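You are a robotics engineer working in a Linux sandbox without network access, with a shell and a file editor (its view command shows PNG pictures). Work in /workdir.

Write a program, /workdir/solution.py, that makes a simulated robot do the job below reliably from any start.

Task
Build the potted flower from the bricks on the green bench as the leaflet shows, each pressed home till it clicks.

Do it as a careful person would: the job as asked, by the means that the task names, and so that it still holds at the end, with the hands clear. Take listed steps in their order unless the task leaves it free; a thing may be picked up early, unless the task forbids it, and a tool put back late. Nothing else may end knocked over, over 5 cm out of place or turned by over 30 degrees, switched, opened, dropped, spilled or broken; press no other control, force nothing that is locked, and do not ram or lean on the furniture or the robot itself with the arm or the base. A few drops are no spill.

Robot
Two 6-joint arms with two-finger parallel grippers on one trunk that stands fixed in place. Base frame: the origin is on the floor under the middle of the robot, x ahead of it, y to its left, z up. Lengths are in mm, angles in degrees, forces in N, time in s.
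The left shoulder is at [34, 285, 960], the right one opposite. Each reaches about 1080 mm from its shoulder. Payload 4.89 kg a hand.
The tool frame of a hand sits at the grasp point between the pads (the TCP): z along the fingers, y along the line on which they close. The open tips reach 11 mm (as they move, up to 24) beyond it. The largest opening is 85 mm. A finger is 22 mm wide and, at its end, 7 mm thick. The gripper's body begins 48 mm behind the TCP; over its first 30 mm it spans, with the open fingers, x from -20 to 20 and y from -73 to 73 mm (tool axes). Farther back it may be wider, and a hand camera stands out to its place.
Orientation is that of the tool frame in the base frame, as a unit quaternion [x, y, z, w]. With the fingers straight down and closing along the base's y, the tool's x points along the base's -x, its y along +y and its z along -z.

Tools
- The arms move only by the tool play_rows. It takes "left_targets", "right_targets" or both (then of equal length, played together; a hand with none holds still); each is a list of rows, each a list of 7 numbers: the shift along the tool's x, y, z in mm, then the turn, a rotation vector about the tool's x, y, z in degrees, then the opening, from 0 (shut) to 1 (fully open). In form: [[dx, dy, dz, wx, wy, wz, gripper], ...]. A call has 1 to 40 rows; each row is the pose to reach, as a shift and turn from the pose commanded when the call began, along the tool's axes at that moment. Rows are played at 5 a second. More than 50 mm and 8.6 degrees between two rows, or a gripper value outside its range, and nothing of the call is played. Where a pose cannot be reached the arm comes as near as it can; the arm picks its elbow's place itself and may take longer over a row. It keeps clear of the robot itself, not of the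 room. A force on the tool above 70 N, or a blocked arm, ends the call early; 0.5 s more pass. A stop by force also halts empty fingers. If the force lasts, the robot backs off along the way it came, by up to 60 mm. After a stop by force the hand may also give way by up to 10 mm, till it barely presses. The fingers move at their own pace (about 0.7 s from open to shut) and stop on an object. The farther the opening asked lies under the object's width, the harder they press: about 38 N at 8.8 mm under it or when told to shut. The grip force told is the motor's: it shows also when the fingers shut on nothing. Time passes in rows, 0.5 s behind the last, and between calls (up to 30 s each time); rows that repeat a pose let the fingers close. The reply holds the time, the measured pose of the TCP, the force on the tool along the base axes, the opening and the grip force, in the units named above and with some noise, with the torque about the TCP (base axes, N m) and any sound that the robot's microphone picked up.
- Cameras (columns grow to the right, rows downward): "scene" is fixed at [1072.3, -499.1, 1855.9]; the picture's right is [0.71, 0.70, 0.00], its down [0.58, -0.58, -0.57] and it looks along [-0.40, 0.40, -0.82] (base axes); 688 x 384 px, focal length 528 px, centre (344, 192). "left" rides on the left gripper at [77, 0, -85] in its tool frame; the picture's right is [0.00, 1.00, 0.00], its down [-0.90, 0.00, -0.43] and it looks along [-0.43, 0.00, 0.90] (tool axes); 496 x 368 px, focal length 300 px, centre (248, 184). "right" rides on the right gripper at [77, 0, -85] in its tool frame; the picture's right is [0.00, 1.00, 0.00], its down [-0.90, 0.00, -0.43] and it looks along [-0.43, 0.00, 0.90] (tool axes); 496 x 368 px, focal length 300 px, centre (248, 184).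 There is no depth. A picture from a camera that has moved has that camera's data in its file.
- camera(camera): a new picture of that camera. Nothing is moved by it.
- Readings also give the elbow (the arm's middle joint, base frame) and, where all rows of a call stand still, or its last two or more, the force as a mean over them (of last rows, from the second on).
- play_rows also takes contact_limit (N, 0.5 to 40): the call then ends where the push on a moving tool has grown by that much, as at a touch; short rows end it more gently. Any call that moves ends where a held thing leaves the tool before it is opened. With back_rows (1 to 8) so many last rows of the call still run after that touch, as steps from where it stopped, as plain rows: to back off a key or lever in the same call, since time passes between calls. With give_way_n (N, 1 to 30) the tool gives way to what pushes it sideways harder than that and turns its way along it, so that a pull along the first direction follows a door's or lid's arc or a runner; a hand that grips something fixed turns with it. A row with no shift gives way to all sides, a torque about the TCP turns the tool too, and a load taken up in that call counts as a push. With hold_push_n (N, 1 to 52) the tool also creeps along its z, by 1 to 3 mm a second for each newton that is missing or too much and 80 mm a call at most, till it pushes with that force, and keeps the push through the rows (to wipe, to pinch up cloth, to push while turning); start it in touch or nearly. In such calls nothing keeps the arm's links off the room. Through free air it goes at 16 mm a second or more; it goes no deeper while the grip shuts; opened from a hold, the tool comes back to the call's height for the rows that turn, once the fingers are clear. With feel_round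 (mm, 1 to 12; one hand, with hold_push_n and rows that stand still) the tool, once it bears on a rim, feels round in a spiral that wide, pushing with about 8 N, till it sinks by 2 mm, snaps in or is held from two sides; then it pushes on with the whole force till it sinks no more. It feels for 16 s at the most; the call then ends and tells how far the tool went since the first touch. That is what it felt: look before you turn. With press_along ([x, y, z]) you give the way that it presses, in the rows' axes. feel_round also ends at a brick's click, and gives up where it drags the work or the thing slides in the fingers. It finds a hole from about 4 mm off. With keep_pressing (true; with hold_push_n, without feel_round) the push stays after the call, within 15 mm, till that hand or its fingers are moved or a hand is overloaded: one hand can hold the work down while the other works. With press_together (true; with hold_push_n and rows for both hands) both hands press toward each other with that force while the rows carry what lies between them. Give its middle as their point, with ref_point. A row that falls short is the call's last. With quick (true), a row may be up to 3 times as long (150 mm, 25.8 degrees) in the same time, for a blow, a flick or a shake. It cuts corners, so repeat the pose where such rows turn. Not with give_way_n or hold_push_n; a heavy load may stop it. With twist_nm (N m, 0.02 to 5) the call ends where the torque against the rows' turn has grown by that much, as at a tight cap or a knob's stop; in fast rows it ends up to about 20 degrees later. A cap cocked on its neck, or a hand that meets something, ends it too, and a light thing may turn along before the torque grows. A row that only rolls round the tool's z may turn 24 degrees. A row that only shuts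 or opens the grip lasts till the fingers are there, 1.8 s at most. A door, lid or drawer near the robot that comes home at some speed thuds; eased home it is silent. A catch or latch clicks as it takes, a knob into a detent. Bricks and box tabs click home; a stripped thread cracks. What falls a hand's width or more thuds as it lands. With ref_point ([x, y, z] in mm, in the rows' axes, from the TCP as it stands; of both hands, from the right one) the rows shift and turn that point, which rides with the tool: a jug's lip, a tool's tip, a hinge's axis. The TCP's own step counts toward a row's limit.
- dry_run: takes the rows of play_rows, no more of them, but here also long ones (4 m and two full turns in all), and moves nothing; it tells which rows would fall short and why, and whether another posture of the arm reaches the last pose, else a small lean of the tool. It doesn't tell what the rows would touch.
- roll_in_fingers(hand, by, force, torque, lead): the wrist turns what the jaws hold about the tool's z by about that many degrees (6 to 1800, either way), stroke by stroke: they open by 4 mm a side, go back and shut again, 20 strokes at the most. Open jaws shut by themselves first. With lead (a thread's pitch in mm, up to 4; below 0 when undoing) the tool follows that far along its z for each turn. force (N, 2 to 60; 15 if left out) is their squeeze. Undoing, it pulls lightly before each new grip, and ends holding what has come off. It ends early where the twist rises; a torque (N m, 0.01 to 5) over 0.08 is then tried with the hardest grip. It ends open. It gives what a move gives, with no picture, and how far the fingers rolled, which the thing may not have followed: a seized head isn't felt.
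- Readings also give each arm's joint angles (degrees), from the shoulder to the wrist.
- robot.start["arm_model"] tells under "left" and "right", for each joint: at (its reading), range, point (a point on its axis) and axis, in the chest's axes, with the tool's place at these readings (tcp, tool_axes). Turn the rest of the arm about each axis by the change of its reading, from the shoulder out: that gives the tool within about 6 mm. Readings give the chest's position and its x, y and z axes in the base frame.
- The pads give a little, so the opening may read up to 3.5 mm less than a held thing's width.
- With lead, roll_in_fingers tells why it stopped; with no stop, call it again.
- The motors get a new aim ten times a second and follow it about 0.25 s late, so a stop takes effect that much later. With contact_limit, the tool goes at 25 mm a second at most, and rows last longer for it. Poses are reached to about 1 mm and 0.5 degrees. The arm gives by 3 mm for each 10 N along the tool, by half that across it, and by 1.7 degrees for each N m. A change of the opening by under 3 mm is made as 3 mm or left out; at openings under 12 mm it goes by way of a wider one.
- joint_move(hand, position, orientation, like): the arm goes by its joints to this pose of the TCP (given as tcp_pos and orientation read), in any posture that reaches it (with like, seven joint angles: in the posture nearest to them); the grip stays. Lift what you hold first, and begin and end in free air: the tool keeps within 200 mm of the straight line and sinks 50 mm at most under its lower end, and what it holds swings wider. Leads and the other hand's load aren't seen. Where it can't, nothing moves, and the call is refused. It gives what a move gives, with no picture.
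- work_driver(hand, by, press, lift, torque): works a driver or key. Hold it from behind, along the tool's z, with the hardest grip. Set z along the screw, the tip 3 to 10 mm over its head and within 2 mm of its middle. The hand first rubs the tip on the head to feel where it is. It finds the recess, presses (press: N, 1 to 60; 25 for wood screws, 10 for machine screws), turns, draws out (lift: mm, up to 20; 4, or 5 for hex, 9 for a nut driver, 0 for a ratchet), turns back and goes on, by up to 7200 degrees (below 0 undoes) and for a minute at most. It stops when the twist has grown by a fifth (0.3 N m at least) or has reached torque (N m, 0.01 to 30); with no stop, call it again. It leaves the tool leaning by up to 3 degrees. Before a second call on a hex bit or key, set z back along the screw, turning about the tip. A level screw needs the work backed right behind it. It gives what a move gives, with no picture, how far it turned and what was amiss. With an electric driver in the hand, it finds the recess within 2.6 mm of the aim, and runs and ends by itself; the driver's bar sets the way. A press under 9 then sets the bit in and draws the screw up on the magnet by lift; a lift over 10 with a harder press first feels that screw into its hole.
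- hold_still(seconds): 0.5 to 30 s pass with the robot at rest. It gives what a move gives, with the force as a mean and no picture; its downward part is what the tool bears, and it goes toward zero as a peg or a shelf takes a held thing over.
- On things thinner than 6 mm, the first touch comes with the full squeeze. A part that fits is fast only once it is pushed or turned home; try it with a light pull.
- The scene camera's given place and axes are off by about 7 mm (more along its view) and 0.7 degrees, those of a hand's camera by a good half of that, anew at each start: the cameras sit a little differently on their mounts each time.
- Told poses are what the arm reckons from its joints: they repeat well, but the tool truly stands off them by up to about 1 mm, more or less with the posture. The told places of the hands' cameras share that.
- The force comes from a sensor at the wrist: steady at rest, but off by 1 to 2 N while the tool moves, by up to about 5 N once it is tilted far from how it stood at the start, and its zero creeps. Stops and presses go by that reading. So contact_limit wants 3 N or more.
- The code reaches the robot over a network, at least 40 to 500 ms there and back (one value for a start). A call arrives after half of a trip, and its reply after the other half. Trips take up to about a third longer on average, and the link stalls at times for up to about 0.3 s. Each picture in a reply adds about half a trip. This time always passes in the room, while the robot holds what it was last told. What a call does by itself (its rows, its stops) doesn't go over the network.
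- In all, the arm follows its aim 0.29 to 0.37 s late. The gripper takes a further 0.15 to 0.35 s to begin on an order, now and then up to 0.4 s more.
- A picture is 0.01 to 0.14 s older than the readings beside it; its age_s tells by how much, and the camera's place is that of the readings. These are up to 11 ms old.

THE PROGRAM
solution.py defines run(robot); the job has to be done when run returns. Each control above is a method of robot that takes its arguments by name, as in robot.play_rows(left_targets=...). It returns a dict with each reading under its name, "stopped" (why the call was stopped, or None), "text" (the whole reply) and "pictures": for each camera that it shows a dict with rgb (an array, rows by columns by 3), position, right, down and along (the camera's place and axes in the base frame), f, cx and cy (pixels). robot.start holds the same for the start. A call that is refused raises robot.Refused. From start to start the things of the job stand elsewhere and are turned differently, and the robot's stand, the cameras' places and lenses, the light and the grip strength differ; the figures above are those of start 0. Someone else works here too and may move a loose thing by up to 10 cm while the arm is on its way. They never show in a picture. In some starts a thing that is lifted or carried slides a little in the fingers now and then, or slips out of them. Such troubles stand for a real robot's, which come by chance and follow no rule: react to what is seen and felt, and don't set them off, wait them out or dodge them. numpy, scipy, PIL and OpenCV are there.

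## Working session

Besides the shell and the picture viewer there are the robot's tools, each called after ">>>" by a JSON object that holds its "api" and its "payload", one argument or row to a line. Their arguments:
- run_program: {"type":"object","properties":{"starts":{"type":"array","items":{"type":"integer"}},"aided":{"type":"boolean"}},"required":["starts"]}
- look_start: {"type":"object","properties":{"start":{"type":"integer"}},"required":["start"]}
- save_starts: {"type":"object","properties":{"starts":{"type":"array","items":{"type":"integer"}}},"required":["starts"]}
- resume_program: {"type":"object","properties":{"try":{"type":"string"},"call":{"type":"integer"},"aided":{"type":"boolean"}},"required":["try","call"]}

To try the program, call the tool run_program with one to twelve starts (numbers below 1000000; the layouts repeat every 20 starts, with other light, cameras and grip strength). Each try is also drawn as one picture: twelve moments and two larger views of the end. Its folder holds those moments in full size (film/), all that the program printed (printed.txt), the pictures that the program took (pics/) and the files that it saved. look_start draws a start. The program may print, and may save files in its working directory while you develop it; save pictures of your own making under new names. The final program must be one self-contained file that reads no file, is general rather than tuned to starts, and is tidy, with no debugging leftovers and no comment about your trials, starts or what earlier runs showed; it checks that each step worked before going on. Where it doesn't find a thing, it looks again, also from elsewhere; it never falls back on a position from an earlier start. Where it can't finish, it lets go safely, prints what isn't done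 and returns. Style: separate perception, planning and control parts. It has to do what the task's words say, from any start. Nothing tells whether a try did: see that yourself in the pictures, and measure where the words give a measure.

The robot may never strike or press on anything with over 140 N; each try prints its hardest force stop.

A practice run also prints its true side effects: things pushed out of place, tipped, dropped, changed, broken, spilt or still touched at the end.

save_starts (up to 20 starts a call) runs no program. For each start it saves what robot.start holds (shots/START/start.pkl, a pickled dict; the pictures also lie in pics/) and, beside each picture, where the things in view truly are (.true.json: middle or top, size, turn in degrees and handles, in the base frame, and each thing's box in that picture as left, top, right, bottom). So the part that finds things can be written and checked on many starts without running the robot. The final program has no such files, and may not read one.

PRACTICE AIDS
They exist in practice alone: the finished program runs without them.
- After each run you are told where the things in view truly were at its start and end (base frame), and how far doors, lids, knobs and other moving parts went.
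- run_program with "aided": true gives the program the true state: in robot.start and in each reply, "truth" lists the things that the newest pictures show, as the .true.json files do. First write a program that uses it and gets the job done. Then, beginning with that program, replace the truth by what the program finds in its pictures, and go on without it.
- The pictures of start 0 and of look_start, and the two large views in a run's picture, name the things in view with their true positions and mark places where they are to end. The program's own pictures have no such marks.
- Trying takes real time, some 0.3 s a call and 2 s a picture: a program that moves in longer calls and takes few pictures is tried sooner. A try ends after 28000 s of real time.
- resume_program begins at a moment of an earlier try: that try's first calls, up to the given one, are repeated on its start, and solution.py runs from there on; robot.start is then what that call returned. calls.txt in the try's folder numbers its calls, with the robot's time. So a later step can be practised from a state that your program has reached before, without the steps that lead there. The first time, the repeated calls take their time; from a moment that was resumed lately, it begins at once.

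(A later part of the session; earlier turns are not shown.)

```bash
cd /workdir; cat src/b_see2.py src/b_see3.py | head -330
```

```text
@lru_cache(maxsize=None)
def leaflet_probes():
    """Points in the leaflet's frame, with what each earns if it shows paper and if it shows bench."""
    half, lean = LEAFLET_WIDTH / 2, pose(turn=(-LEAFLET_LEAN, 0, 0))
    across, up = np.linspace(25 - half, half - 25, 12), np.linspace(25, LEAFLET_HEIGHT - 25, 7)
    rows = [(*carry(lean, (x, 0, z)), 0.5, -0.5) for x in across[::2] for z in up[1::2]]
    for gap in (4, 10, 22):
        rows += [(*carry(lean, (x, 0, gap)), 1, -1) for x in across]
        rows += [(x, -gap, 0, -1, 1) for x in across]
        for side in (-1, 1):
            rows += [(*carry(lean, (side * (half - gap), 0, z)), 1, -1) for z in up]
            rows += [(*carry(lean, (side * (half + gap), 0, z)), -0.5, 0.3) for z in up]
    return np.array(rows, np.float32)


def leaflet_scores(view, trials, bench):
    """How well each trial (x, y, yaw of the leaflet's lower edge) parts paper from bench, up to 1."""
    probes = leaflet_probes()
    foot, turn = trials[:, :2] @ (1, 1j), np.exp(1j * np.radians(trials[:, 2]))
    flat = foot[:, None] + turn[:, None] * (probes[:, :2] @ (1, 1j))
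    pixels = view.project(np.stack([flat.real, flat.imag, np.broadcast_to(probes[:, 2] + bench, flat.shape)], -1))
    earned = (view.look_up(view.shows("white", "grey"), pixels) @ probes[:, 3]
              + view.look_up(view.shows("bench"), pixels) @ probes[:, 4])
    eye = (view.camera[:2, 3] @ (1, 1j) - foot) / turn
    height, lean = view.camera[2, 3] - bench, np.radians(LEAFLET_LEAN)
    facing = (height * np.sin(lean) - eye.imag * np.cos(lean)) / np.hypot(np.abs(eye), height)
    return earned * np.clip(facing / 0.35, 0, 1) / np.maximum(probes[:, 3:].max(1), 0).sum()


def leaflet_share(view, leaflet):
    return leaflet_scores(view, np.array([[*leaflet[:2, 3], heading(leaflet[:3, 0])]]), leaflet[2, 3])[0]


def find_leaflet(views, bench):
    """The leaflet's pose and the largest share of its outline that one view bears out."""
    def scores(trials):
        return sum(leaflet_scores(view, trials, bench) * (0.5 if view.opening is None else 1) for view in views)

    seeds = []
    for view in views:
        border = grown(opened(view.shows("white", "grey"), 3), 5) & view.shows("bench")
        seeds.append(view.on_level(np.argwhere(border)[:, ::-1], bench)[:, :2])
    seeds = np.unique(np.round(np.vstack(seeds) / 20), axis=0) * 20
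    seeds = seeds[np.linalg.norm(seeds, axis=1) < 1500]
    if not len(seeds):
        return None, 0.0
    batches = [np.c_[seeds, np.full(len(seeds), yaw)] for yaw in range(0, 360, 6)]
    best = np.vstack(batches)[np.concatenate([scores(batch) for batch in batches]).argmax()]
    for shift, turn in ((12, 2.0), (5, 1.0), (2, 0.4)):
        ticks = np.arange(-4, 5)
        trials = best + np.stack(np.meshgrid(ticks * shift, ticks * shift, ticks * turn), -1).reshape(-1, 3)
        best = trials[scores(trials).argmax()]
    leaflet = level_pose(*best[:2], bench, best[2])
    return leaflet, max(leaflet_share(view, leaflet) for view in views)


Fit = namedtuple("Fit", "part edges filled covered seen")


def grown(mask, pixels):
    return cv2.dilate(np.uint8(mask), cv2.getStructuringElement(cv2.MORPH_ELLIPSE, (2 * pixels + 1,) * 2)) > 0


def opened(mask, pixels):
    """The mask without its thin shreds."""
    return cv2.morphologyEx(np.uint8(mask), cv2.MORPH_OPEN, np.ones((pixels, pixels), np.uint8)) > 0


def closed(mask, pixels):
    """The mask without its small holes."""
    return cv2.morphologyEx(np.uint8(mask), cv2.MORPH_CLOSE, np.ones((pixels, pixels), np.uint8)) > 0


def colour_mask(view, colour):
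    return closed(opened(view.shows(colour, "grey") if colour in ("black", "white") else view.shows(colour), 3), 5)


Blob = namedtuple("Blob", "mask middle inland")


def blobs(view, mask, ground, level, least=200, most=16000):
    """The mask's patches of a likely size (in square mm), each with the share of its rim that lies on the ground."""
    count, numbers, stats, middles = cv2.connectedComponentsWithStats(np.uint8(mask))
    for number in range(1, count):
        area = stats[number, cv2.CC_STAT_AREA]
        if area > 40 and least < area / view.scale_at(view.on_level(middles[number], level)) ** 2 < most:
            patch = numbers == number
            rim = grown(patch, 7) & ~grown(patch, 3) & view.open_field
            if rim.any() and ground[rim].mean() > 0.2:
                yield Blob(patch, middles[number], ground[rim].mean())


def blob_frame(view, blob, level):
    """The middle and the diagonal of the smallest rectangle round a blob, seen as lying at that level."""
    middle, sides, _ = cv2.minAreaRect(np.float32(view.on_level(np.argwhere(blob)[:, ::-1] + 0.5, level)[:, :2]))
    return middle, np.hypot(*sides)


def weigh(view, part, mask, free, others):
    """How far a part's edges and silhouette agree with the picture and with the mask of its colour."""
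    match, shape = judge_loose(view, part, others), view.silhouette([part])
    near = grown(shape, min(int(6 * view.scale_at(part.middle)), 20) + 2)
    common, shown = (shape & mask).sum(), (shape & free).sum()
    return Fit(part, match.edges, common / max(shown, 1), (common + 1) / ((near & mask).sum() + 1),
               min(match.seen, shown / max(shape.sum(), 1)))


def merit(fit):
    return 1.5 * fit.edges + fit.filled + fit.covered


def fit_blob(view, blob, free, kind, bench, others):
    """The best way for a part to stand upright on the bench in a blob."""
    middle, diagonal = blob_frame(view, blob, bench + kind.height / 2)
    is_whole = not (grown(blob, 3) & ~free).any()
    radius = np.clip((diagonal - np.hypot(*kind.size[:2])) / 2, 7 if is_whole else kind.size[0] / 2, 50)
    frame = find_near(view, [Part(kind, np.eye(4))], level_pose(*middle, bench, 0), radius,
                      np.arange(0, kind.symmetry, 7.5), others, view.spread)
    return weigh(view, Part(kind, frame), blob, free, others)


def parts_in_blob(view, blob, free, colour, bench, others):
    """The upright parts that explain a blob."""
    found, kinds = [], [kind for kind in KINDS if kind.colour == colour]
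    while blob.sum() > 60 and len(found) < 4:
        best = max((fit_blob(view, blob, free, kind, bench, others) for kind in kinds), key=merit)
        taken = grown(view.silhouette([best.part]), 2)
        could_be_longer = best.part.kind.long < max(kind.long for kind in kinds)
        if (best.seen < 0.7 or best.edges < 0.6 or best.filled < 0.65 or best.covered < 0.78 or merit(best) < 2.65
                or could_be_longer and free[grown(taken, 2)].mean() < 0.97):
            break
        found.append(put_down(best.part, bench))
        blob = opened(blob & ~taken, 5)
    return found


class Outline:
    """What one view tells of a part that lies at an odd angle: the patch it must cover, and where it cannot be."""

    WAYS = np.stack([np.cos(np.arange(16) * np.pi / 8), np.sin(np.arange(16) * np.pi / 8)])

    def __init__(self, view, patch, allowed, spot):
        self.view, self.patch, self.scale = view, patch, view.scale_at(spot)
        pixels = np.argwhere(patch)[:, ::-1] + 0.5
        self.middle, self.extent = pixels.mean(0), (pixels @ self.WAYS).max(0)
        self.astray = cv2.distanceTransform(np.uint8(~allowed), cv2.DIST_L2, 3)

    def misfit(self, points):
        """For each set of corner points: the mean square (mm) of how far it strays and how far it falls short."""
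        pixels = self.view.project(points)
        misses = (self.view.look_up(self.astray, pixels), self.extent - (pixels @ self.WAYS).max(1))
        return sum(np.mean(np.clip(miss / self.scale, 0, 12) ** 2, 1) for miss in misses)


def meeting_point(outlines, guess):
    """The point nearest to the rays through the middles of the outlines."""
    weight, pull = 0.002 * np.eye(3), 0.002 * guess
    for outline in outlines:
        eye = outline.view.camera[:3, 3]
        ray = outline.view.on_level(outline.middle, guess[2]) - eye
        across = np.eye(3) - np.outer(ray, ray) / (ray @ ray)
        weight, pull = weight + across, pull + across @ eye
    return np.linalg.solve(weight, pull)


def poses_in_outlines(outlines, kind, spot, bench, others):
    """A few different poses in which a part would show in these outlines, found by a random search."""
    studs = CORNERS[1::2] * (*(kind.size[:2] / 2 - 4.6), kind.top) if kind.studded else np.zeros((0, 3))
    body = np.vstack([CORNERS, CORNERS[:4] * (0, 1, 1)]) + (0, 0, 1)
    shape = np.vstack([body * kind.size / 2, studs]) - (0, 0, kind.top / 2)
    solids = [(part.pose @ pose((0, 0, part.kind.height / 2)), part.kind.size / 2) for part in others
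              if np.linalg.norm(part.middle - spot) < 110]
    dice = np.random.default_rng(0)

    def misfit(turns, middles):
        points = middles[:, None] + shape @ turns.transpose(0, 2, 1)
        inner = np.concatenate([points, (points + middles[:, None]) / 2], 1)
        sunk = np.minimum(box_gaps(inner, 0.0, solids, 0.0), points[..., 2].min(1) - bench)
        return sum(outline.misfit(points) for outline in outlines) + 0.3 * sunk ** 2

    turns = Rotation.from_quat(dice.normal(size=(4000, 4))).as_matrix()
    middles = spot + dice.normal(0, 4, (len(turns), 3))
    kept = np.argsort(misfit(turns, middles))[:400:4]
    turns, middles, chains = turns[kept], middles[kept], np.arange(len(kept))
    for step in np.geomspace(1, 0.06, 30):
        change = step * dice.normal(size=(16, len(chains), 6)) * (np.arange(16) > 0)[:, None, None]
        turns = Rotation.from_rotvec(0.16 * change[..., :3].reshape(-1, 3)).as_matrix() @ np.tile(turns, (16, 1, 1))
        middles = (middles + 4 * change[..., 3:]).reshape(-1, 3)
        costs = misfit(turns, middles)
        kept = costs.reshape(16, -1).argmin(0) * len(chains) + chains
        turns, middles, costs = turns[kept], middles[kept], costs[kept]
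    frames = []
    for turn, middle in zip(turns[np.argsort(costs)], middles[np.argsort(costs)]):
        frame = pose(middle)
        frame[:3, :3] = turn
        if all(turn_between(frame @ pose(turn=(0, 0, angle)), other) > 12
               for other in frames for angle in range(0, 360, kind.symmetry)):
            frames += [frame, frame @ pose(turn=(180, 0, 0))]
    return [frame @ pose((0, 0, -kind.top / 2)) for frame in frames[:8]]


def levelled(part, bench):
    """The part laid flat on the bench, if it nearly lies so."""
    axis = np.abs(part.pose[2, :3]).argmax()
    up = part.pose[:3, axis] * np.sign(part.pose[2, axis])
    if up[2] < np.cos(np.radians(3)) or part.lowest > bench + 2.5:
        return part
    turn = pose(part.middle, np.degrees(np.cross(up, (0, 0, 1)))) @ pose(-part.middle)
    return put_down(Part(part.kind, turn @ part.pose), bench)


def locate(outlines, kinds, spot, bench, others):
    """The part, lying at any angle and height, that best explains the outlines of several views; or None."""
    views, fits = [outline.view for outline in outlines], []
    for kind in kinds:
        for frame in poses_in_outlines(outlines, kind, spot, bench, others):
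            part = Part(kind, frame)
            part = Part(kind, settle(views, [Part(kind, np.eye(4))], frame, (4,) * 3 + (8,) * 3, others,
                                     pose(part.middle), (7, 5) + FINE_REACHES))
            matches = [judge_loose(view, part, others) for view in views]
            covered = [grown(outline.view.silhouette([part]), 2)[outline.patch].mean() for outline in outlines]
            if part.lowest > bench - 3 and not any(clash(part, other) for other in others):
                fits.append(Fit(part, *np.mean(matches, 0)[:2], np.mean(covered), 1.0))
    best = max(fits, key=merit, default=None)
    if best is None or best.edges < 0.55 or best.filled < 0.6 or best.covered < 0.85:
        return None
    return levelled(best.part, bench)


def held_pose(view, held):
    """Where the part truly sits between the fingers (tool frame), or None if it does not show there."""
    group, expected = [Part(held.kind, np.eye(4))], view.tool @ held.pose
    pivot = view.tool @ pose(held.middle)
    fits = [settle([view], group, expected, (3, 1, 0.4, 0.3, 0.4, 0.5), pivot=pivot),
            settle([view], group, expected, (5, 1, 4, 0.5, 6, 0.7), pivot=pivot, reaches=(7, 5) + FINE_REACHES)]
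    scores = [judge(view, moved(group, fit)).edges for fit in fits]
    if max(scores) < 0.75:
        trials = [pivot @ pose((x, 0, z), (0, pitch, 0)) @ inverse(pivot) @ expected for x in range(-18, 19, 3)
                  for z in range(-3, 16, 3) for pitch in range(-30, 31, 6)]
        rough = sweep(view, group, trials, shift_grid(3, 1.5))
        fits.append(settle([view], group, rough, (5, 1, 4, 0.5, 6, 0.7), pivot=pivot))
        scores.append(judge(view, moved(group, fits[-1])).edges)
    has_slid = np.linalg.norm(fits[1][:3, 3] - fits[0][:3, 3]) > 1.2 or turn_between(*fits[:2]) > 1.2
    scores[0] += 0.0 if has_slid else 0.05
    return inverse(view.tool) @ fits[np.argmax(scores)] if max(scores) > 0.6 else None


def seat_pose(view, top, held):
    """Where the next part belongs, fitted with most weight on the studs right under it."""
    seat, model = top.base @ SLOTS[top.built].place, assembly(np.eye(4), top.built)
    frame = settle([view], model, top.base, (1, 1, 0.4, 0.3, 0.3, 1), held, pose(seat[:3, 3]), FINE_REACHES[2:])
    seat = frame @ SLOTS[top.built].place
    return level_pose(*seat[:3, 3], heading(seat[:3, 0]))


def plant_came_along(before, after, top, held):
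    """Whether the plant has left its place between two views, for which the hand rose with the held part."""
    def support(view, frame):
        return judge(view, moved(model, frame), moved([held], view.tool)).edges

    model = assembly(np.eye(4), top.built)
    frame = find_near(before, model, top.base, 5, (0,), moved([held], before.tool))
    lifted = after.tool @ inverse(before.tool) @ frame
    print("   stick", np.round([support(before, frame), support(after, frame), support(after, lifted)], 2))  # DEBUG
    return support(after, frame) < max(support(after, lifted), 0.8 * support(before, frame))


def part_in_slot(view, base, number):
    """A slot's part as it shows in the view, and how well it shows."""
    *below, part = assembly(base, number + 1)
    part = Part(part.kind, settle([view], [Part(part.kind, np.eye(4))], part.pose, (0.7, 0.7, 3, 1, 1, 0.7), below,
                                  pose(part.middle), (7, 5) + FINE_REACHES))
    return part, judge(view, [part], below)


def is_borne_out(match):
    return match.edges > 0.7 and match.colour > 0.45 and match.seen > 0.5


def calibrate(views, base):
    """How the camera truly sits against its told place, from close views of the bare base plate; None if unsure."""
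    plate = [Part(BASE, np.eye(4))]
    fits = [(view, find_near(view, plate, base, 18, range(-6, 7, 3), spread=ANY_HEIGHT)) for view in views]
    fits = [(view, fit) for view, fit in fits if judge(view, moved(plate, fit)).edges > 0.65]
    if len(fits) < 3:
        return None
    corners, spread = corners_of(plate[0].box), np.array([4, 4, 4, 0.4, 0.4, 0.4, 20, 20, 20])

    def sights(numbers):
        frame = base @ level_pose(*numbers[6:8], 0, numbers[8])
        return [(view, view.told @ pose(numbers[:3], numbers[3:6]), plate, frame, ()) for view, _ in fits]

    def misses(numbers):
        return np.concatenate([view.pinhole(carry(inverse(camera) @ frame, corners)) - view.project(carry(fit, corners))
                               for (view, camera, _, frame, _), (_, fit) in zip(sights(numbers), fits)]).ravel()

    rough = least_squares(lambda numbers: np.append(misses(numbers), numbers / spread), np.zeros(9)).x
    if np.sqrt(np.mean(misses(rough) ** 2)) > 1.2:
        return None
    numbers = rough + align(lambda change: sights(rough + change), spread, FINE_REACHES[2:])
    return pose(numbers[:3], numbers[3:6])


CELL = 15.0
CELLS = np.stack(np.meshgrid(np.arange(0, 1230, CELL), np.arange(-1230, 1230, CELL), indexing="ij"), -1)
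Clue = namedtuple("Clue", "colour spot")


def cells_near(spot, radius):
    return np.linalg.norm(CELLS - spot[:2], axis=2) < radius


def well_seen(cameras, points):
    """For each hand camera and point: whether a part there would show whole and large enough."""
    local = (points - cameras[:, None, :3, 3]) @ cameras[:, :3, :3]
    depth = np.maximum(local[..., 2], 1.0)
    return ((depth < 480) & (np.abs(local[..., 0]) + 40 < 0.78 * depth)
            & (local[..., 1] - 40 > -0.58 * depth) & (local[..., 1] + 20 < 0.16 * depth))


class Worktop:
    """What the pictures so far tell about the bench and the things on it."""

    def __init__(self):
        self.height = USUAL_BENCH_HEIGHT
        self.leaflet, self.leaflet_margin, self.caution = None, 30.0, 1.0
        self.base, self.built = None, 0
        self.loose, self.clues = [], []
```

```bash
cd /workdir; cat src/b_see2.py src/b_see3.py | tail -n +331; cat src/d_control.py
```

```text
        self.fresh, self.plant_is_fresh = [], False
        self.bare, self.cluttered, self.hinted = np.zeros((3, *CELLS.shape[:2]), bool)
        self.looked = np.zeros(CELLS.shape[:2])

    @property
    def cells(self):
        return np.dstack([CELLS, np.full(CELLS.shape[:2], self.height)])

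    @property
    def plant(self):
        return [] if self.base is None else assembly(self.base, self.built)

    @property
    def fixtures(self):
        return [] if self.leaflet is None else leaflet_boxes(self.leaflet, self.leaflet_margin * self.caution)

    @property
    def interest(self):
        """How much each cell is worth looking at."""
        return (0.02 + grown(self.bare, 4) + 40 * self.hinted) * 0.1 ** self.looked

    def parts(self, without=None, built=None):
        """The loose parts but one and the plant, as it is or when it has grown so far."""
        plant = self.plant if built is None else assembly(self.base, built)
        return plant + [part for part in self.loose if part is not without]

    def missing(self, held=()):
        """The kinds of which fewer lie in sight than the rest of the flower needs."""
        needed, known = [slot.kind for slot in SLOTS[self.built:]], [part.kind for part in (*self.loose, *held)]
        return [kind for kind in KINDS if needed.count(kind) > known.count(kind)]

    def hint(self, spot, radius, afresh=True):
        near = cells_near(spot, radius)
        self.hinted |= near
        if afresh:
            self.looked[near] = 0

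    def add_clue(self, colour, spot):
        """Notes a place where a part of that colour seems to be, though it could not be made out."""
        self.clues = [clue for clue in self.clues if clue.colour != colour or np.linalg.norm(clue.spot - spot) > 40]
        self.clues.append(Clue(colour, spot))

    def doubt(self, part):
        """Forgets a part that was not as expected, so that it is looked for afresh."""
        self.loose = [other for other in self.loose if other is not part]
        self.hint(part.middle, 130)

    def set_height(self, height):
        lift = pose((0, 0, height - self.height))
        self.height, self.base, self.loose = height, lift @ self.base, moved(self.loose, lift)

    def unexplained(self, view, parts):
        """A mask of the picture without the leaflet and these parts."""
        known = view.cover(corners_of(box) for box in self.fixtures[:1]) | grown(view.silhouette(parts), 2)
        return view.open_field & ~known

    def spot_behind(self, view, pixel):
        """Where the middle of a part that shows at this pixel may be: on the plant, or else on the bench."""
        ray = view.on_level(pixel, self.height + np.arange(170, 9, -5)[:, None])
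        gaps = box_gaps(ray[:, None], 0.0, [part.box for part in self.plant], 20.0)
        return next((spot for spot, gap in zip(ray, gaps) if gap < 6), ray[-1])

    def note_bench(self, view):
        count, numbers, stats, _ = cv2.connectedComponentsWithStats(np.uint8(closed(view.shows("bench"), 5)))
        if count > 1:
            largest = (numbers == 1 + stats[1:, cv2.CC_STAT_AREA].argmax()) & view.open_field
            self.bare |= view.look_up(largest, view.project(self.cells))

    def take_overview(self, view):
        """From the fixed camera: where the bench lies, and where something of a wanted colour shows."""
        self.note_bench(view)
        free, level = self.unexplained(view, self.plant + self.loose), self.height + 10
        for colour in {kind.colour for kind in self.missing() + [BASE]}:
            for blob in blobs(view, colour_mask(view, colour) & free, view.shows("bench"), level, least=400):
                self.hint(view.on_level(blob.middle, level), 20)

    def take_in(self, view, held=()):
        """From a hand's camera: brings the plant and the loose parts up to date."""
        self.note_bench(view)
        self.follow_plant(view, list(held))
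        free = self.unexplained(view, self.plant + list(held))
        self.follow_loose(view, free, list(held))
        in_sight = view.look_up(free, view.project(self.cells))
        self.looked += in_sight & well_seen(view.camera[None], self.cells.reshape(-1, 3)).reshape(in_sight.shape)

    def follow_plant(self, view, held):
        model, found = assembly(np.eye(4), self.built), None
        in_front = held + [part for part in self.loose if not part.stands_on(self.height)]

        def fit(parts, guess, radius, angles):
            frame = find_near(view, parts, guess, radius, angles, in_front, view.spread)
            match = judge(view, moved(parts, frame), in_front)
            return frame if match.edges > 0.65 and match.colour > 0.5 and match.seen > 0.5 else None

        is_due = self.base is not None and judge(view, self.plant, in_front).seen > 0.5
        if is_due:
            found = fit(model, self.base, 6, (0,))
        if is_due and found is None and not held:
            found = fit(assembly(np.eye(4), self.built + 1), self.base, 6, (0,))
        if found is None:
            yaw, level = 0 if self.base is None else heading(self.base[:3, 0]), self.height + PLATE
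            blue = colour_mask(view, BASE.colour) & self.unexplained(view, held if is_due else held + self.plant)
            for blob in blobs(view, blue, view.shows("bench"), level, least=900):
                guess = level_pose(*blob_frame(view, blob.mask, level)[0], self.height, yaw)
                if found is None:
                    guess = find_near(view, model, guess, 40, range(-42, 43, 6), in_front, view.spread)
                    found = fit(model, guess, 8, (-3, 0, 3))
        self.plant_is_fresh = found is not None
        if found is not None:
            self.base = level_pose(*found[:2, 3], self.height, heading(found[:3, 0]))
        elif is_due:
            self.hint(self.base[:3, 3], 150, afresh=False)

    def follow_part(self, view, part, mask, free, others):
        """Whether a known part is due to show in the view, and the part as it shows there or None."""
        on_bench = part.stands_on(self.height)
        if (weigh(view, part, mask, free, others) if on_bench else judge(view, [part], others)).seen < 0.5:
            return False, None
        frame = find_near(view, [Part(part.kind, np.eye(4))], part.pose, 4, (0,), others, view.spread)
        if on_bench:
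            fit = weigh(view, Part(part.kind, frame), mask, free, others)
            shows = fit.covered > 0.88 and (fit.edges > 0.8 or fit.edges > 0.68 and merit(fit) > 2.6)
        else:
            match = judge(view, [Part(part.kind, frame)], others)
            shows = match.edges > 0.55 and match.colour > 0.55
        return True, put_down(Part(part.kind, frame), part.lowest) if shows else None

    def follow_loose(self, view, free, held):
        others = self.plant + held
        masks = {kind.colour: colour_mask(view, kind.colour) & free for kind in KINDS}
        fresh, unseen = [], []
        for part in self.loose:
            is_due, seen = self.follow_part(view, part, masks[part.kind.colour], free, others)
            if seen:
                fresh.append(seen)
            elif is_due and view.shows("bench")[view.silhouette([part]) & view.open_field].mean() > 0.6:
                self.hint(part.middle, 130)
            else:
                unseen.append(part)
        if self.plant_is_fresh and self.built < len(SLOTS) and not held:
            part, match = part_in_slot(view, self.base, self.built)
            if is_borne_out(match):
                fresh = [other for other in fresh if not clash(part, other)] + [part]
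        free, puzzles = free & ~grown(view.silhouette(fresh), 2), []
        ground = view.shows("bench") | grown(view.silhouette(fresh + others), 2)
        for colour, mask in masks.items():
            for blob in blobs(view, mask & free, ground, self.height + 10):
                found = parts_in_blob(view, blob.mask, free, colour, self.height, others)
                fresh += [part for part in found if not any(clash(part, other) for other in fresh + others)]
                if not found and blob.inland > 0.6 and not view.look_up(view.silhouette(unseen), blob.middle):
                    puzzles.append(Clue(colour, self.spot_behind(view, blob.middle)))
        self.fresh = fresh
        self.loose = fresh + [part for part in unseen if not any(clash(part, other) for other in fresh)]
        for clue in puzzles:
            self.add_clue(*clue)
        self.clues = [clue for clue in self.clues
                      if not any(part.kind.colour == clue.colour and np.linalg.norm(part.middle - clue.spot) < 25
                                 for part in fresh)]

    def outline_near(self, view, colour, spot):
        """The outline of the unexplained patch of that colour that shows nearest to a spot, or None."""
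        known, mask = self.plant + self.loose, colour_mask(view, colour)
        free, scale, pixel = self.unexplained(view, known), view.scale_at(spot), view.project(spot)
        ground = view.shows("bench") | ~free
        near = [blob for blob in blobs(view, opened(mask & free, 3), ground, spot[2], least=60)
                if np.linalg.norm(blob.middle - pixel) < 90 * scale and blob.inland > 0.45]
        if not near:
            return None
        main = min(near, key=lambda blob: np.linalg.norm(blob.middle - pixel) / np.sqrt(blob.mask.sum()))
        hiding = view.silhouette([part for part in known if part.kind.colour != colour and part.kind != BASE])
        return Outline(view, main.mask, mask | hiding | ~view.open_field, spot)

    def add_stray(self, outlines, colour, spot):
        """Makes out a missing part from its outlines in several views."""
        kinds = [kind for kind in self.missing() if kind.colour == colour]
        part = locate(outlines, kinds, spot, self.height, self.plant + self.loose)
        if part:
            self.loose.append(part)


def clash(first, second):
    """Whether two parts would have to stand in each other."""
    def inside(part, other):
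        frame, half = other.box
        core = carry(part.box[0], np.vstack([CORNERS, np.zeros(3)]) * np.maximum(part.box[1] - 6, 0))
        return (np.abs(carry(inverse(frame), core)) < half).all(1).any()

    return inside(first, second) or inside(second, first)


# ======================================================================================================
# Control
# ======================================================================================================

TOUCH = 5.0
PUSHES = (8, 14, 21, 30)
HOME_WITHIN, MOST_SLIDE = 1.8, 5.0


class Hand:
    """One arm. Every move is reckoned from the measured pose, so errors do not add up."""

    def __init__(self, robot, side):
        self.robot, self.side = robot, side
        self.reading = robot.start
        self.asked_opening = FULL_OPENING
        self.camera_fix = None
        self.click_heights = []

    @property
    def pose(self):
        tool = pose(self.reading[f"{self.side}_tcp_pos"])
        tool[:3, :3] = Rotation.from_quat(self.reading[f"{self.side}_orientation"]).as_matrix()
        return tool

    @property
    def height(self):
        return self.pose[2, 3]

    @property
    def opening(self):
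        return self.reading[f"{self.side}_width"]

    def note(self, reply):
        self.reading = reply
        if "click" in str(reply.get("heard", "")):
            self.click_heights.append(self.height)
        return reply

    def view(self):
        return View(self.robot.camera(camera=self.side)["pictures"][self.side], self.camera_fix, self.opening)

    def as_seen_in(self, view, tool):
        """The pose to ask for so that the tool stands as planned against the things in a view just taken."""
        return self.pose @ inverse(view.tool) @ tool

    def play(self, tools, opening=None, **options):
        """Plays one row for each pose; tells why the call was stopped, or None."""
        if opening is not None:
            self.asked_opening = float(np.clip(opening, 0, FULL_OPENING))
        steps = inverse(self.pose) @ np.array(tools)
        turns = Rotation.from_matrix(steps[:, :3, :3]).as_rotvec(degrees=True)
        rows = np.c_[steps[:, :3, 3], turns, np.full(len(steps), self.asked_opening / FULL_OPENING)].round(4)
        try:
            return self.note(self.robot.play_rows(**{f"{self.side}_targets": rows.tolist()}, **options))["stopped"]
        except self.robot.Refused as refusal:
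            raise Trouble(f"a move was refused ({refusal})") from refusal

    def follow(self, tools, opening=None, within=3.0):
        """Goes through free air and comes to rest at the last pose."""
        goal, tools = tools[-1], list(tools)
        for _ in range(2):
            while tools:
                start = self.pose
                count = next((i for i, tool in enumerate(tools) if i == 38 or turn_between(start, tool) > 160),
                             len(tools))
                leg, tools = tools[:count], tools[count:]
                stopped = self.play(leg + [leg[-1]] * 2, opening)
                if stopped:
                    raise Trouble(f"the {self.side} arm was {stopped.split(';')[0]}")
                if distance(self.pose, leg[-1]) > 8 or turn_between(self.pose, leg[-1]) > 4:
                    raise Trouble(f"the {self.side} arm fell short of its goal")
            if distance(self.pose, goal) <= within and turn_between(self.pose, goal) < 1:
                return
            tools = glide(self.side, self.pose, goal)

    def move(self, goal, opening=None, within=3.0):
        self.follow(glide(self.side, self.pose, goal, 25.0), opening, within)

    def rise(self, height):
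        self.move(shifted(self.pose, (0, 0, height)))

    def feel(self, goal, limit=TOUCH):
        """Goes slowly toward the goal; tells whether a touch ended the move."""
        return bool(self.play(glide(self.side, self.pose, goal, 3.0), contact_limit=limit))

    def set_fingers(self, opening):
        self.play([self.pose] * 3, opening)

    def push(self, force):
        self.play([self.pose] * 6, hold_push_n=force)

    def has_clicked_at(self, height):
        """Other things in the room click too, so only a click at the depth of the seat counts."""
        return any(heard_at < height + HOME_WITHIN for heard_at in self.click_heights)

    def press_home(self, seat_height, firm):
        """Pushes harder step by step up to the firm force, and eases off; False if the part slid in the fingers."""
        for force in PUSHES:
            self.push(force)
            has_slid = self.height < seat_height - MOST_SLIDE
            if has_slid or force >= firm:
                break
        self.push(1)
        return not has_slid

    def rest(self, seconds):
        self.note(self.robot.hold_still(seconds=seconds))
```

```bash
cd /workdir; cat src/c_plan.py
```

```text
# ======================================================================================================
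# Planning
# ======================================================================================================

ROW_SHIFT, ROW_TURN = 40.0, 7.5
ROLL_LIMIT, ROLL_SPARE = 173.0, 6.0
AMPLE_GAP, TRAVEL_MARGIN, ARM_MARGIN = 30.0, 8.0, 4.0
HAND_OVER_BENCH, LINKS_OVER_BENCH = 3.0, 45.0
TIP_CLEARANCE, OPENING_SPARE = 0.8, 12.0
LOOK_HEIGHT, LIFT, ABOVE_LEAFLET = 55.0, 30.0, 340.0
BUILDER, EASY_REACH = "right", (420.0, 880.0)
TILT_RANGE, EASY_TRANSFER = (-52.0, 80.0), 6.0
ROUTE_RISES = (0, 15, 30, 50, 75, 105, 140, 180, 230, 290, 350)
PARKING = {"right": tool_pose((280, -560, 1250), -30), "left": tool_pose((317, 727, 1320), 70)}

Arm = namedtuple("Arm", "reached azimuth centres radii")


def arm_azimuth(side, wrists):
    """The heading of the arm's plane with the wrist at these places."""
    way = wrists - ARM_FOOT[side]
    spread = np.maximum(np.hypot(way[:, 0], way[:, 1]), WRIST_ASIDE + 1)
    return heading(way) - ARM_INWARD[side] * np.degrees(np.arcsin(WRIST_ASIDE / spread))


def arm_links(side, tools, roll_spare=ROLL_SPARE):
    """For a stack of tool poses: whether the arm reaches them, its heading, and balls that cover its links."""
    foot, approach = ARM_FOOT[side], tools[:, :3, 2]
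    wrist = tools[:, :3, 3] - WRIST_TO_TCP * approach - foot
    azimuth = np.radians(arm_azimuth(side, wrist + foot))
    out = np.stack([np.cos(azimuth), np.sin(azimuth), 0 * azimuth], 1)
    across = np.stack([-np.sin(azimuth), np.cos(azimuth), 0 * azimuth], 1)
    ahead = np.cross(approach, across)
    ahead /= np.maximum(np.linalg.norm(ahead, axis=1, keepdims=True), 1e-6)
    aside = ARM_INWARD[side] * across
    knuckle = wrist - WRIST_AHEAD * ahead
    forearm_end = knuckle - WRIST_ASIDE * aside
    span = np.linalg.norm(forearm_end, axis=1)
    rise = np.arctan2(forearm_end[:, 2], np.sum(forearm_end * out, 1))
    rise += np.arccos(np.clip((UPPER_ARM ** 2 + span ** 2 - FOREARM ** 2) / (2 * UPPER_ARM * span), -1, 1))
    elbow = UPPER_ARM * (out * np.cos(rise)[:, None] + np.outer(np.sin(rise), (0, 0, 1)))
    roll = np.degrees(np.arctan2(np.sum(tools[:, :3, 1] * ahead, 1), np.sum(tools[:, :3, 1] * across, 1)))
    reached = ((span < UPPER_ARM + FOREARM - 3) & (span > 150) & (np.abs(roll) < ROLL_LIMIT - roll_spare)
               & (np.abs(np.sum(approach * across, 1)) < 0.93))
    links = ((0.6 * elbow + 138 * aside, elbow + 138 * aside, 56, 4), (elbow, elbow + 160 * aside, 60, 4),
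             (elbow, forearm_end, 46, 12), (forearm_end - 35 * aside, knuckle, 48, 6),
             (knuckle - 30 * ahead, wrist, 48, 5), (wrist - 25 * approach, wrist + 125 * approach, 42, 6))
    centres = [a[:, None] + (b - a)[:, None] * np.linspace(0, 1, count)[:, None] for a, b, _, count in links]
    radii = np.concatenate([np.full(count, float(radius)) for _, _, radius, count in links])
    return Arm(reached, np.degrees(azimuth), np.concatenate(centres, 1) + foot, radii)


def part_balls(held):
    """Balls in the tool frame that cover a held part."""
    half = held.kind.size[:2] / 2 - 3
    grid = [(x, y, z) for x in np.linspace(-1, 1, 2 * held.kind.long + 1) * half[0]
            for y in np.linspace(-1, 1, 3) * half[1] for z in (3.0, held.kind.top - 3)]
    return np.c_[carry(held.pose, grid), np.full(len(grid), 3.0)]


def place_balls(tools, balls):
    return balls[:, :3] @ tools[:, :3, :3].transpose(0, 2, 1) + tools[:, None, :3, 3]


def glide(side, start, goal, shift=ROW_SHIFT, turn=ROW_TURN):
    """Poses on the straight way from start to goal, one for each row, turning the way the wrist allows."""
    ends = np.stack([start, goal])
    azimuths = arm_azimuth(side, ends[:, :3, 3] - WRIST_TO_TCP * ends[:, :3, 2])
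    angles = np.array([yaw_and_tilt(start), yaw_and_tilt(goal)])
    angles[:, 0] = azimuths + wrap(angles[:, 0] - azimuths)
    way, swing = goal[:3, 3] - start[:3, 3], angles[1] - angles[0]
    count = max(1, int(np.ceil(max(np.linalg.norm(way) / shift, np.linalg.norm(swing) / turn))))
    while True:
        shares = np.concatenate([[0], (np.arange(count) + 0.5) / count if count > 1 else [], [1]])
        places = start[:3, 3] + np.outer(shares, way)
        sway = arm_azimuth(side, places)
        sway -= sway[0] + shares * (sway[-1] - sway[0])
        yaws, tilts = angles[0, 0] + shares * swing[0] + sway, angles[0, 1] + shares * swing[1]
        if np.hypot(np.diff(yaws), np.diff(tilts)).max() <= turn + 0.3:
            return [*tool_pose(places, yaws, tilts)[1:-1], goal]
        count += 1


def overhead(side, tool, height):
    """Poses at that height over the tool: straight above, drawn toward the arm's foot, turned or swung outward."""
    if tool[2, 3] > height - 1:
        return [tool]
    above, (yaw, tilt) = np.append(tool[:2, 3], height), yaw_and_tilt(tool)
    inward = (ARM_FOOT[side] - above) * (1, 1, 0)
    outward = ARM_INWARD[side] * np.cross((0, 0, 1), inward)
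    return [tool_pose(above + pull * inward + swing * outward, yaw + turn, tilt) for pull, swing, turn
            in ((0, 0, 0), (0.1, 0, 0), (0.25, 0, 0), (0.05, 0, -25), (0.05, 0, 25), (0.05, 0.08, 0))]


def swung_out(side, start, goal):
    """The pose half way between two, moved away from the arm's foot so that the way bends round it."""
    way = [start, *glide(side, start, goal)]
    middle = way[len(way) // 2]
    outward = (middle[:3, 3] - ARM_FOOT[side]) * (1, 1, 0)
    return shifted(middle, outward / np.linalg.norm(outward) * distance(start, goal) / 6)


class Room:
    """What an arm has to keep clear of: its stand, the bench, the leaflet, and all parts or the given ones."""

    def __init__(self, top, side=BUILDER, parts=None):
        self.side, self.bench = side, top.height
        self.boxes = stand_boxes(side) + top.fixtures + [part.box for part in (top.parts() if parts is None else parts)]

    def gaps(self, tools, opening, held=None, roll_spare=ROLL_SPARE):
        """Per tool pose: the gap left by the fingers and what they hold, and that of the rest of the arm."""
        tools = np.asarray(tools)
        arm = arm_links(self.side, tools, roll_spare)
        fingers, body = hand_balls(round(opening))
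        if held is not None:
            fingers = np.vstack([fingers, part_balls(held)])
        centres = np.concatenate([arm.centres, place_balls(tools, body)], 1)
        radii = np.concatenate([arm.radii, body[:, 3]])
        floor = self.bench + np.repeat([LINKS_OVER_BENCH, HAND_OVER_BENCH], [len(arm.radii), len(body)])
        is_possible = arm.reached & (centres[..., 2] - radii > floor).all(1)
        finger_gap = box_gaps(place_balls(tools, fingers), fingers[:, 3], self.boxes, AMPLE_GAP)
        return finger_gap, np.where(is_possible, box_gaps(centres, radii, self.boxes, AMPLE_GAP), -np.inf)

    def gap(self, tools, opening, held=None, roll_spare=ROLL_SPARE):
        return np.minimum(*self.gaps(tools, opening, held, roll_spare))

    def gap_from_above(self, tools, opening, held=None, roll_spare=ROLL_SPARE):
        """Per tool pose: the least gap on the last stretch of the way down to it."""
        stack = np.concatenate([shifted(np.asarray(tools), (0, 0, height)) for height in (0, 20, LOOK_HEIGHT)])
        fingers, arm = self.gaps(stack, opening, held, roll_spare)
        return np.minimum(fingers, arm - ARM_MARGIN).reshape(3, -1).min(0)

    def route(self, start, goal, opening, held=None):
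        """The lowest clear way from start to goal as a list of row poses, or None."""
        ends, known = self.gap([start, goal], opening, held, 0), {}

        def is_clear(*stops):
            for first, second in pairwise(stops):
                leg = first.tobytes() + second.tobytes()
                if leg not in known:
                    known[leg] = self.gap(glide(self.side, first, second, 15.0), opening, held, 0).min()
                if first is not second and known[leg] < min(margin, max(ends.min(), -AMPLE_GAP) - 0.5):
                    return False
            return True

        low, high = sorted([start[2, 3], goal[2, 3]])
        lowest = self.bench + ABOVE_LEAFLET if high > self.bench + 1.4 * ABOVE_LEAFLET else low
        for margin, rise in product((TRAVEL_MARGIN, 1.0) if ends[1] >= 0 else (), ROUTE_RISES):
            ups = islice((up for up in overhead(self.side, start, lowest + rise) if is_clear(start, up)), 2)
            downs = islice((down for down in overhead(self.side, goal, lowest + rise) if is_clear(down, goal)), 2)
            for up, down in product(ups, downs):
                for stops in ((up, down), (up, swung_out(self.side, up, down), down)):
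                    if is_clear(*stops):
                        legs = [leg for leg in pairwise((start, *stops, goal)) if leg[0] is not leg[1]]
                        return [tool for leg in legs for tool in glide(self.side, *leg)]
        return None


def facing_yaw(side, spots):
    """The tool's yaw that has the camera on the near side and the wrist in the middle of its range."""
    return heading(np.asarray(spots) - ARM_FOOT[side])


def effort(start, tools):
    """A rough measure of how long the way to each pose takes."""
    return np.linalg.norm(tools[:, :3, 3] - start[:3, 3], axis=1) / 2500 + (1 - tools[:, :3, 0] @ start[:3, 0]) / 8


def vantages(top, start, visited, lowest):
    """Poses of the builder's hand over the bench, best first by how much of interest its camera would newly see."""
    places = top.cells[::5, ::5][(grown(top.bare, 5) | cells_near(np.array([550, -50]), 250))[::5, ::5]]
    places = np.vstack([places + (0, 0, max(height, lowest)) for height in (190, 280)])
    tools = np.vstack([tool_pose(places, facing_yaw(BUILDER, places) + yaw) for yaw in (-90, -30, 30, 90, 160)])
    tools = tools[arm_links(BUILDER, tools).reached]
    for earlier in visited:
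        far = np.linalg.norm(tools[:, :3, 3] - earlier[:3, 3], axis=1) > 120
        tools = tools[far | (tools[:, :3, 0] @ earlier[:3, 0] < 0.7)]
    interest = top.interest.ravel()
    chosen = np.argsort(-interest)[:1500]
    points = np.float32(top.cells.reshape(-1, 3)[chosen])
    gains = np.concatenate([well_seen(np.float32(batch @ CAMERA_MOUNT), points) @ interest[chosen]
                            for batch in np.array_split(tools, 10)])
    return tools[np.argsort(-gains / (1 + effort(start, tools)))[:200]]


def close_ups(spot, start, eyes):
    """Poses of the builder's hand that show a spot from near by, best first: from another side than the eyes."""
    sight = carry(CAMERA_MOUNT, np.outer((190, 260, 340), (0, -0.17, 1)))
    yaws, tilts, depths = (grid.ravel() for grid in np.meshgrid(np.arange(0, 360, 20), (-25, 0, 20, 45), range(3)))
    tools = tool_pose((0, 0, 0), yaws, tilts)
    tools[:, :3, 3] = spot - np.einsum("nij,nj->ni", tools[:, :3, :3], sight[depths])
    lines = (tools @ CAMERA_MOUNT)[:, :3, 3] - spot
    lines /= np.linalg.norm(lines, axis=1, keepdims=True)
    sameness = np.max([lines @ (eye - spot) / np.linalg.norm(eye - spot) for eye in eyes] + [0 * tilts + 0.55], 0)
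    return tools[np.argsort(effort(start, tools) + 0.15 * depths + np.abs(tilts) / 300 + 2 * sameness)]


def calibration_poses(top):
    """Close views of the base plate that differ in turn, height, offset and tilt."""
    middle = top.base[:3, 3]
    for yaw, ahead, aside, height, tilt in ((-100, 40, 25, 100, 0), (-45, 0, 0, 65, 0), (-20, 75, -55, 160, 0),
                                            (0, 15, 0, 90, 20), (45, 20, 0, 70, 0), (90, 50, -20, 95, 0),
                                            (145, 10, 0, 75, 0)):
        frame = level_pose(*middle, facing_yaw(BUILDER, middle) + yaw)
        yield tool_pose(carry(frame, (ahead, aside, height)), heading(frame[:3, 0]), tilt)


Style = namedtuple("Style", "tilt skew slide lift", defaults=(0, 0, 0, 0))
Grasp = namedtuple("Grasp", "side part style tool width breadth opening")


def grips(part, bench, style=Style()):
    """Tool poses that have the part between the fingers by two opposite walls, with its width and its breadth there.

    The tool may tilt about the closing line, stand askew to the walls, slide along them and hold them higher up.
    """
    corners, floor = corners_of(part.box), bench + TIP_CLEARANCE + FINGER_WIDTH / 2 * abs(np.sin(np.radians(style.tilt)))
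    low, high = corners[:, 2].min(), corners[:, 2].max()
    tip_height = max(floor, (low + high) / 2 - 5.2, high - 28) + style.lift
    for line, width, length in zip(part.pose[:3, :2].T, part.kind.size[:2], part.kind.size[1::-1]):
        if abs(line[2]) < 0.5 and width < FULL_OPENING - 12 and abs(style.slide) < length / 2 - 10:
            for side in (line, -line):
                tool = tool_pose((0, 0, 0), heading(side) - 90 + style.skew, style.tilt)
                tip = part.middle + 3 * tool[:3, 2] + style.slide * np.cross(side, (0, 0, 1))
                tool[:3, 3] = (*tip[:2], tip_height) - tip_reach(width) * tool[:3, 2]
                yield tool, width, np.ptp(corners @ tool[:3, 1])


def grasps(room, part, styles):
    """The grasps in these styles that the arm can make, each with the gap that it leaves."""
    spare = OPENING_SPARE if room.side == BUILDER else 2 * OPENING_SPARE
    found = [Grasp(room.side, part, style, tool, width, breadth, min(FULL_OPENING, 2 * np.ceil((breadth + spare) / 2)))
             for style in styles for tool, width, breadth in grips(part, room.bench, style)]
    options = []
    for opening in {grasp.opening for grasp in found}:
        group = [grasp for grasp in found if grasp.opening == opening and grasp.breadth < opening - 6]
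        if group:
            options += zip(group, room.gap_from_above([grasp.tool for grasp in group], opening))
    return [(grasp, gap) for grasp, gap in options if gap > 0.5]


def regrasp(top, grasp):
    """The same grasp on the part as the newest picture shows it, or None if it is no longer about there."""
    for part in top.fresh:
        if part.kind == grasp.part.kind and part.pose[:3, 2] @ grasp.part.pose[:3, 2] > 0.95:
            for tool, width, breadth in grips(part, top.height, grasp.style):
                if (width == grasp.width and distance(tool, grasp.tool) < 12 and turn_between(tool, grasp.tool) < 12
                        and Room(top, grasp.side, top.parts(part)).gap_from_above([tool], grasp.opening, None, 0)[0] > -0.5):
                    return grasp._replace(part=part, tool=tool, breadth=breadth)
    return None


def as_held(grasp):
    """The part in the tool frame."""
    return Part(grasp.part.kind, inverse(grasp.tool) @ grasp.part.pose)


def discredit(grasp, failed):
    """A cost for being like one of the grasps that have failed."""
    return 4 * sum(distance(grasp.tool, tool) < 15 and turn_between(grasp.tool, tool) < 8 for tool in failed)


def seatings(top, number, held, width):
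    """The turns of a held part in its slot at which the fingers and the arm stay clear, with tool pose and gap."""
    slot, room = SLOTS[number], Room(top, BUILDER, top.parts(built=number))
    turns = [level_pose(0, 0, 0, angle) for angle in range(0, 360, slot.kind.symmetry)]
    tools = top.base @ slot.place @ np.array(turns) @ inverse(held.pose)
    fingers, _ = room.gaps(tools, width + 1)
    _, arm = room.gaps(np.vstack([tools, shifted(tools, (0, 0, LOOK_HEIGHT))]), width + OPENING_SPARE)
    return [(turn, tool, gap) for turn, tool, finger_gap, gap in zip(turns, tools, fingers, arm.reshape(2, -1).min(0))
            if finger_gap > -0.5 and gap > ARM_MARGIN]


def is_held_square(held):
    """Whether the part sits so in the fingers that a push along them goes straight through its middle."""
    return -held.pose[2, 2] > np.cos(np.radians(4)) and abs(held.middle[0]) < 6


def neighbour_clearance(top):
    """A small level shift away from a part of the same layer that is already in place."""
    slot, before = SLOTS[top.built], SLOTS[top.built - 1]
    away = top.base[:3, :3] @ slot.place[:3, 3] * (1, 1, 0)
    return 1.5 * away / np.linalg.norm(away) if before.step == slot.step else np.zeros(3)


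def firm_push(number):
    """A force that surely takes a slot's part home."""
    return min(30, 8 + 3 * len(studs_under(number)))


def lies_in_slot(top, part):
    """Whether a loose part sits over the studs of the next slot, so that it only has to be pressed."""
    slot = SLOTS[top.built]
    offset = inverse(top.base @ slot.place) @ part.pose
    return (part.kind == slot.kind and np.hypot(*offset[:2, 3]) < 2 and abs(offset[2, 3] - 2) < 4.5
            and offset[2, 2] > 0.99 and abs(wrap(heading(offset[:3, 0]), slot.kind.symmetry)) < 4)


def is_on_plant(top, part):
    """Whether a part lies on the plant or hangs close over it."""
    balls = part_balls(part)
    lowered = balls[:, :3] - np.outer((10, 20, 30), (0, 0, 1))[:, None]
    return box_gaps(lowered, balls[:, 3], [other.box for other in top.plant], AMPLE_GAP).min() < 0


def pressing_poses(top, start):
    """Poses of the shut fingertips on the part in the next slot: over the middle of what bears it, then its ends.

    Above the stem a push on an end would lever the bloom off, so there the middle is pressed twice.
    """
    slot, studs = SLOTS[top.built], studs_under(top.built)
    frame = top.base @ slot.place @ pose((*studs.mean(0), slot.kind.top + tip_reach(0)))
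    tools = tool_pose(frame[:3, 3], heading(frame[:3, 0]) + np.arange(0, 360, 90))
    gaps = Room(top).gaps(tools, 0)[1]
    tool = min(zip(tools, gaps), key=lambda way: awkwardness(*way) + turn_between(start, way[0]) / 100)[0]
    is_pot = all(other.kind != STEM for other in SLOTS[:top.built + 1])
    return [shifted(tool, frame[:3, 0] * x) for x in ((0, -PITCH, PITCH) if is_pot else (0, 0))]


def awkwardness(tool, gap):
    """Small where the wrist is near the middle of its range and the arm has room."""
    return abs(wrap(yaw_and_tilt(tool)[0] - facing_yaw(BUILDER, tool[:3, 3]))) / 60 + max(0, 25 - gap) / 5


def direct_grasps(top, part, number, others):
    """The grasps from straight above that let the builder set the part in a slot, as (cost, grasp)."""
    if part.stands_on(top.height):
        for grasp, gap in grasps(Room(top, BUILDER, others), part, [Style()]):
            ways = seatings(top, number, as_held(grasp), grasp.width)
            if ways:
                yield (min(awkwardness(*way[1:]) for way in ways) + awkwardness(grasp.tool, AMPLE_GAP)
                       + max(0, 6 - gap) + (grasp.width > 40), grasp)


def is_handy(top, part, without):
    """Whether the builder can take the part from straight above, even when the plant has grown up to its slot."""
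    numbers = [number for number in range(top.built, len(SLOTS)) if SLOTS[number].kind == part.kind]
    return all(any(direct_grasps(top, part, number, top.parts(without, number))) for number in numbers[-1:])


def orient_base(top):
    """Of the two ways that the leaves can point on the square base plate, picks the one with more room to work."""
    def cost(base):
        top.base, total = base, 0.0
        for number, slot in enumerate(SLOTS):
            total += min((awkwardness(tool, gap) for grip, width, _ in grips(Part(slot.kind, np.eye(4)), 0.0)
                          for _, tool, gap in seatings(top, number, Part(slot.kind, inverse(grip)), width)),
                         default=100)
        return total

    top.base = min(turned(top.base, (0, 90)), key=cost)


def free_spots(top, radius, near, without=None):
    """Places on the bench, well in from its edge; the best first: near by and with free bench for that radius."""
    bench = top.bare.copy()
    for part in top.loose + top.plant[:1]:
        bench |= cells_near(part.middle, part.kind.size[0] / 2 + 2 * CELL)
    bench = closed(np.pad(bench, 5), 5)[5:-5, 5:-5] & ~top.cluttered
    inland = cv2.distanceTransform(np.uint8(np.pad(bench, 1)), cv2.DIST_L2, 5)[1:-1, 1:-1] * CELL
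    spots = top.cells[inland > radius + CELL]
    clearance = box_gaps(spots[:, None] + (0, 0, 5), 0.0, Room(top, BUILDER, top.parts(without)).boxes, radius)
    cost = np.linalg.norm(spots - near, axis=1) + 12 * (radius - clearance)
    return spots[[index for index in np.argsort(cost) if clearance[index] > radius / 2]]


def fingertip_height(tool, opening):
    """The height of the fingers' lowest corner."""
    return tool[2, 3] + tip_reach(opening) * tool[2, 2] - FINGER_WIDTH / 2 * abs(tool[2, 0])


def landing(held, width, spot, yaw, tilt):
    """The tool pose that sets a held part down on the spot, as low as part and fingers allow."""
    tool = tool_pose((0, 0, 0), yaw, tilt)
    part = moved([held], tool)[0]
    return shifted(tool, spot - (*part.middle[:2], min(part.lowest, fingertip_height(tool, width))))


def landings(top, side, held, width, start, tilt, without=None):
    """Tool poses that set a held part down on free bench in the builder's easy reach, those near the start first."""
    room, roll = Room(top, side, top.parts(without)), wrap(yaw_and_tilt(start)[0] - facing_yaw(side, start[:3, 3]))
    spots = free_spots(top, np.hypot(*held.kind.size[:2]) / 2 + 18, start[:3, 3], without)
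    reach = np.linalg.norm((spots - ARM_FOOT[BUILDER])[:, :2], axis=1)
    spots = spots[(np.linalg.norm(spots - top.base[:3, 3], axis=1) > 150)
                  & (reach > EASY_REACH[0]) & (reach < EASY_REACH[1])]
    rolls = sorted((roll, *range(-150, 151, 30)), key=lambda other: abs(other - roll))
    for spot in spots[:240:2]:
        tools = np.array([landing(held, width, spot, facing_yaw(side, spot) + yaw, tilt) for yaw in rolls])
        yield from tools[room.gap_from_above(tools, width + OPENING_SPARE, held) > 6][:5:2]


def righting_tilts(held):
    """Tilts of the tool at which a held part would come down with its studs up or, from upside down, on the way."""
    level = np.degrees(np.arctan2(held.pose[0, 2], -held.pose[2, 2]))
    short = (0, 90) if held.kind.height == BRICK else (0, 30, 58, 68)
    for rest in short:
        tilts = [tilt for tilt in wrap(level + np.array([-rest, rest])) if TILT_RANGE[0] < tilt < TILT_RANGE[1]]
        yield from ((tilt, rest) for tilt in dict.fromkeys(tilts))


Transfer = namedtuple("Transfer", "cost grasp landing")


def transfer_options(top, part, others, failed):
    """Grasps of either arm, as (cost, grasp, the tilt at which to set the part down again); the cheapest first."""
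    stands, options = part.stands_on(top.height), []
    styles = [Style(*style) for style in product((0, 15, 25, 35, 45, 55, 70, -15, -30, -45, -51),
                                                 (0, -12, 12, -24, 24) if stands else (0, -20, 20),
                                                 (0, -16, 16, -32, 32), (0,) if stands else (0, 2, 5))]
    lean = np.degrees(np.arccos(np.clip(part.pose[2, 2], -1, 1)))
    for side in ARM_FOOT:
        options += sorted(((grasp_cost(grasp, gap) + abs(tilt) / 30 + rest / 20 + discredit(grasp, failed), grasp, tilt)
                           for grasp, gap in grasps(Room(top, side, others), part, styles)
                           for tilt, rest in righting_tilts(as_held(grasp))
                           if rest == 0 or rest < lean - 45 or part.lowest > top.height + 2), key=itemgetter(0))[:8]
    return sorted(options, key=itemgetter(0))


def grasp_cost(grasp, gap):
    tilt, skew, slide, lift = np.abs(grasp.style)
    return (tilt / 30 + skew / 6 + slide / 8 + lift / 2 + max(0, 10 - gap) / 2 + 5 * abs(as_held(grasp).pose[1, 2])
            + 4 * (grasp.side != BUILDER))


def lands_well(top, part, without):
    """Whether a part that is set down so can be taken from there, or else has yet to be turned upright anyway."""
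    return not part.upright or is_handy(top, put_down(part, top.height), without)


def plan_transfer(top, part, starts, failed):
    """A grasp and a landing pose that bring a part within the builder's reach or nearer to upright, or None."""
    for cost, grasp, tilt in transfer_options(top, part, top.parts(part), failed):
        room, held = Room(top, grasp.side, top.parts(part)), as_held(grasp)
        if room.route(starts[grasp.side], shifted(grasp.tool, (0, 0, LOOK_HEIGHT)), FULL_OPENING):
            tools = islice(landings(top, grasp.side, held, grasp.width, grasp.tool, tilt, part), 36)
            for tool in islice((tool for tool in tools if lands_well(top, moved([held], tool)[0], part)), 4):
                if room.route(shifted(grasp.tool, (0, 0, LIFT)), shifted(tool, (0, 0, LIFT)), grasp.width, held):
                    return Transfer(cost, grasp, tool)
    return None


def make_way(top, part, cost, failed):
    """The loose parts that bar a grasp on this one at much less than that cost; their places are to stay free."""
    for least, grasp, _ in transfer_options(top, part, top.plant, failed)[:1]:
        if least < cost - 3:
            for spot in carry(grasp.tool, [(0, 0, 0), (0, 0, -100), CAMERA_MOUNT[:3, 3]]):
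                top.cluttered |= cells_near(spot, 60)
            return [other for other in top.loose if other is not part
                    and Room(top, grasp.side, [other]).gap_from_above([grasp.tool], grasp.opening)[0] < 6]
    return []


def best_transfer(top, parts, starts, failed):
    """The easiest transfer of one of these parts or, if none is easy, of a part that is in their way; or None."""
    def cheapest(choice):
        return min(filter(None, (plan_transfer(top, part, starts, failed) for part in choice)),
                   key=itemgetter(0), default=Transfer(np.inf, None, None))

    plan = cheapest(parts)
    if plan.cost > EASY_TRANSFER:
        blockers = [other for part in parts for other in make_way(top, part, plan.cost, failed)]
        plan = min(plan, cheapest(blockers), key=itemgetter(0))
    return plan if plan.grasp else None
```

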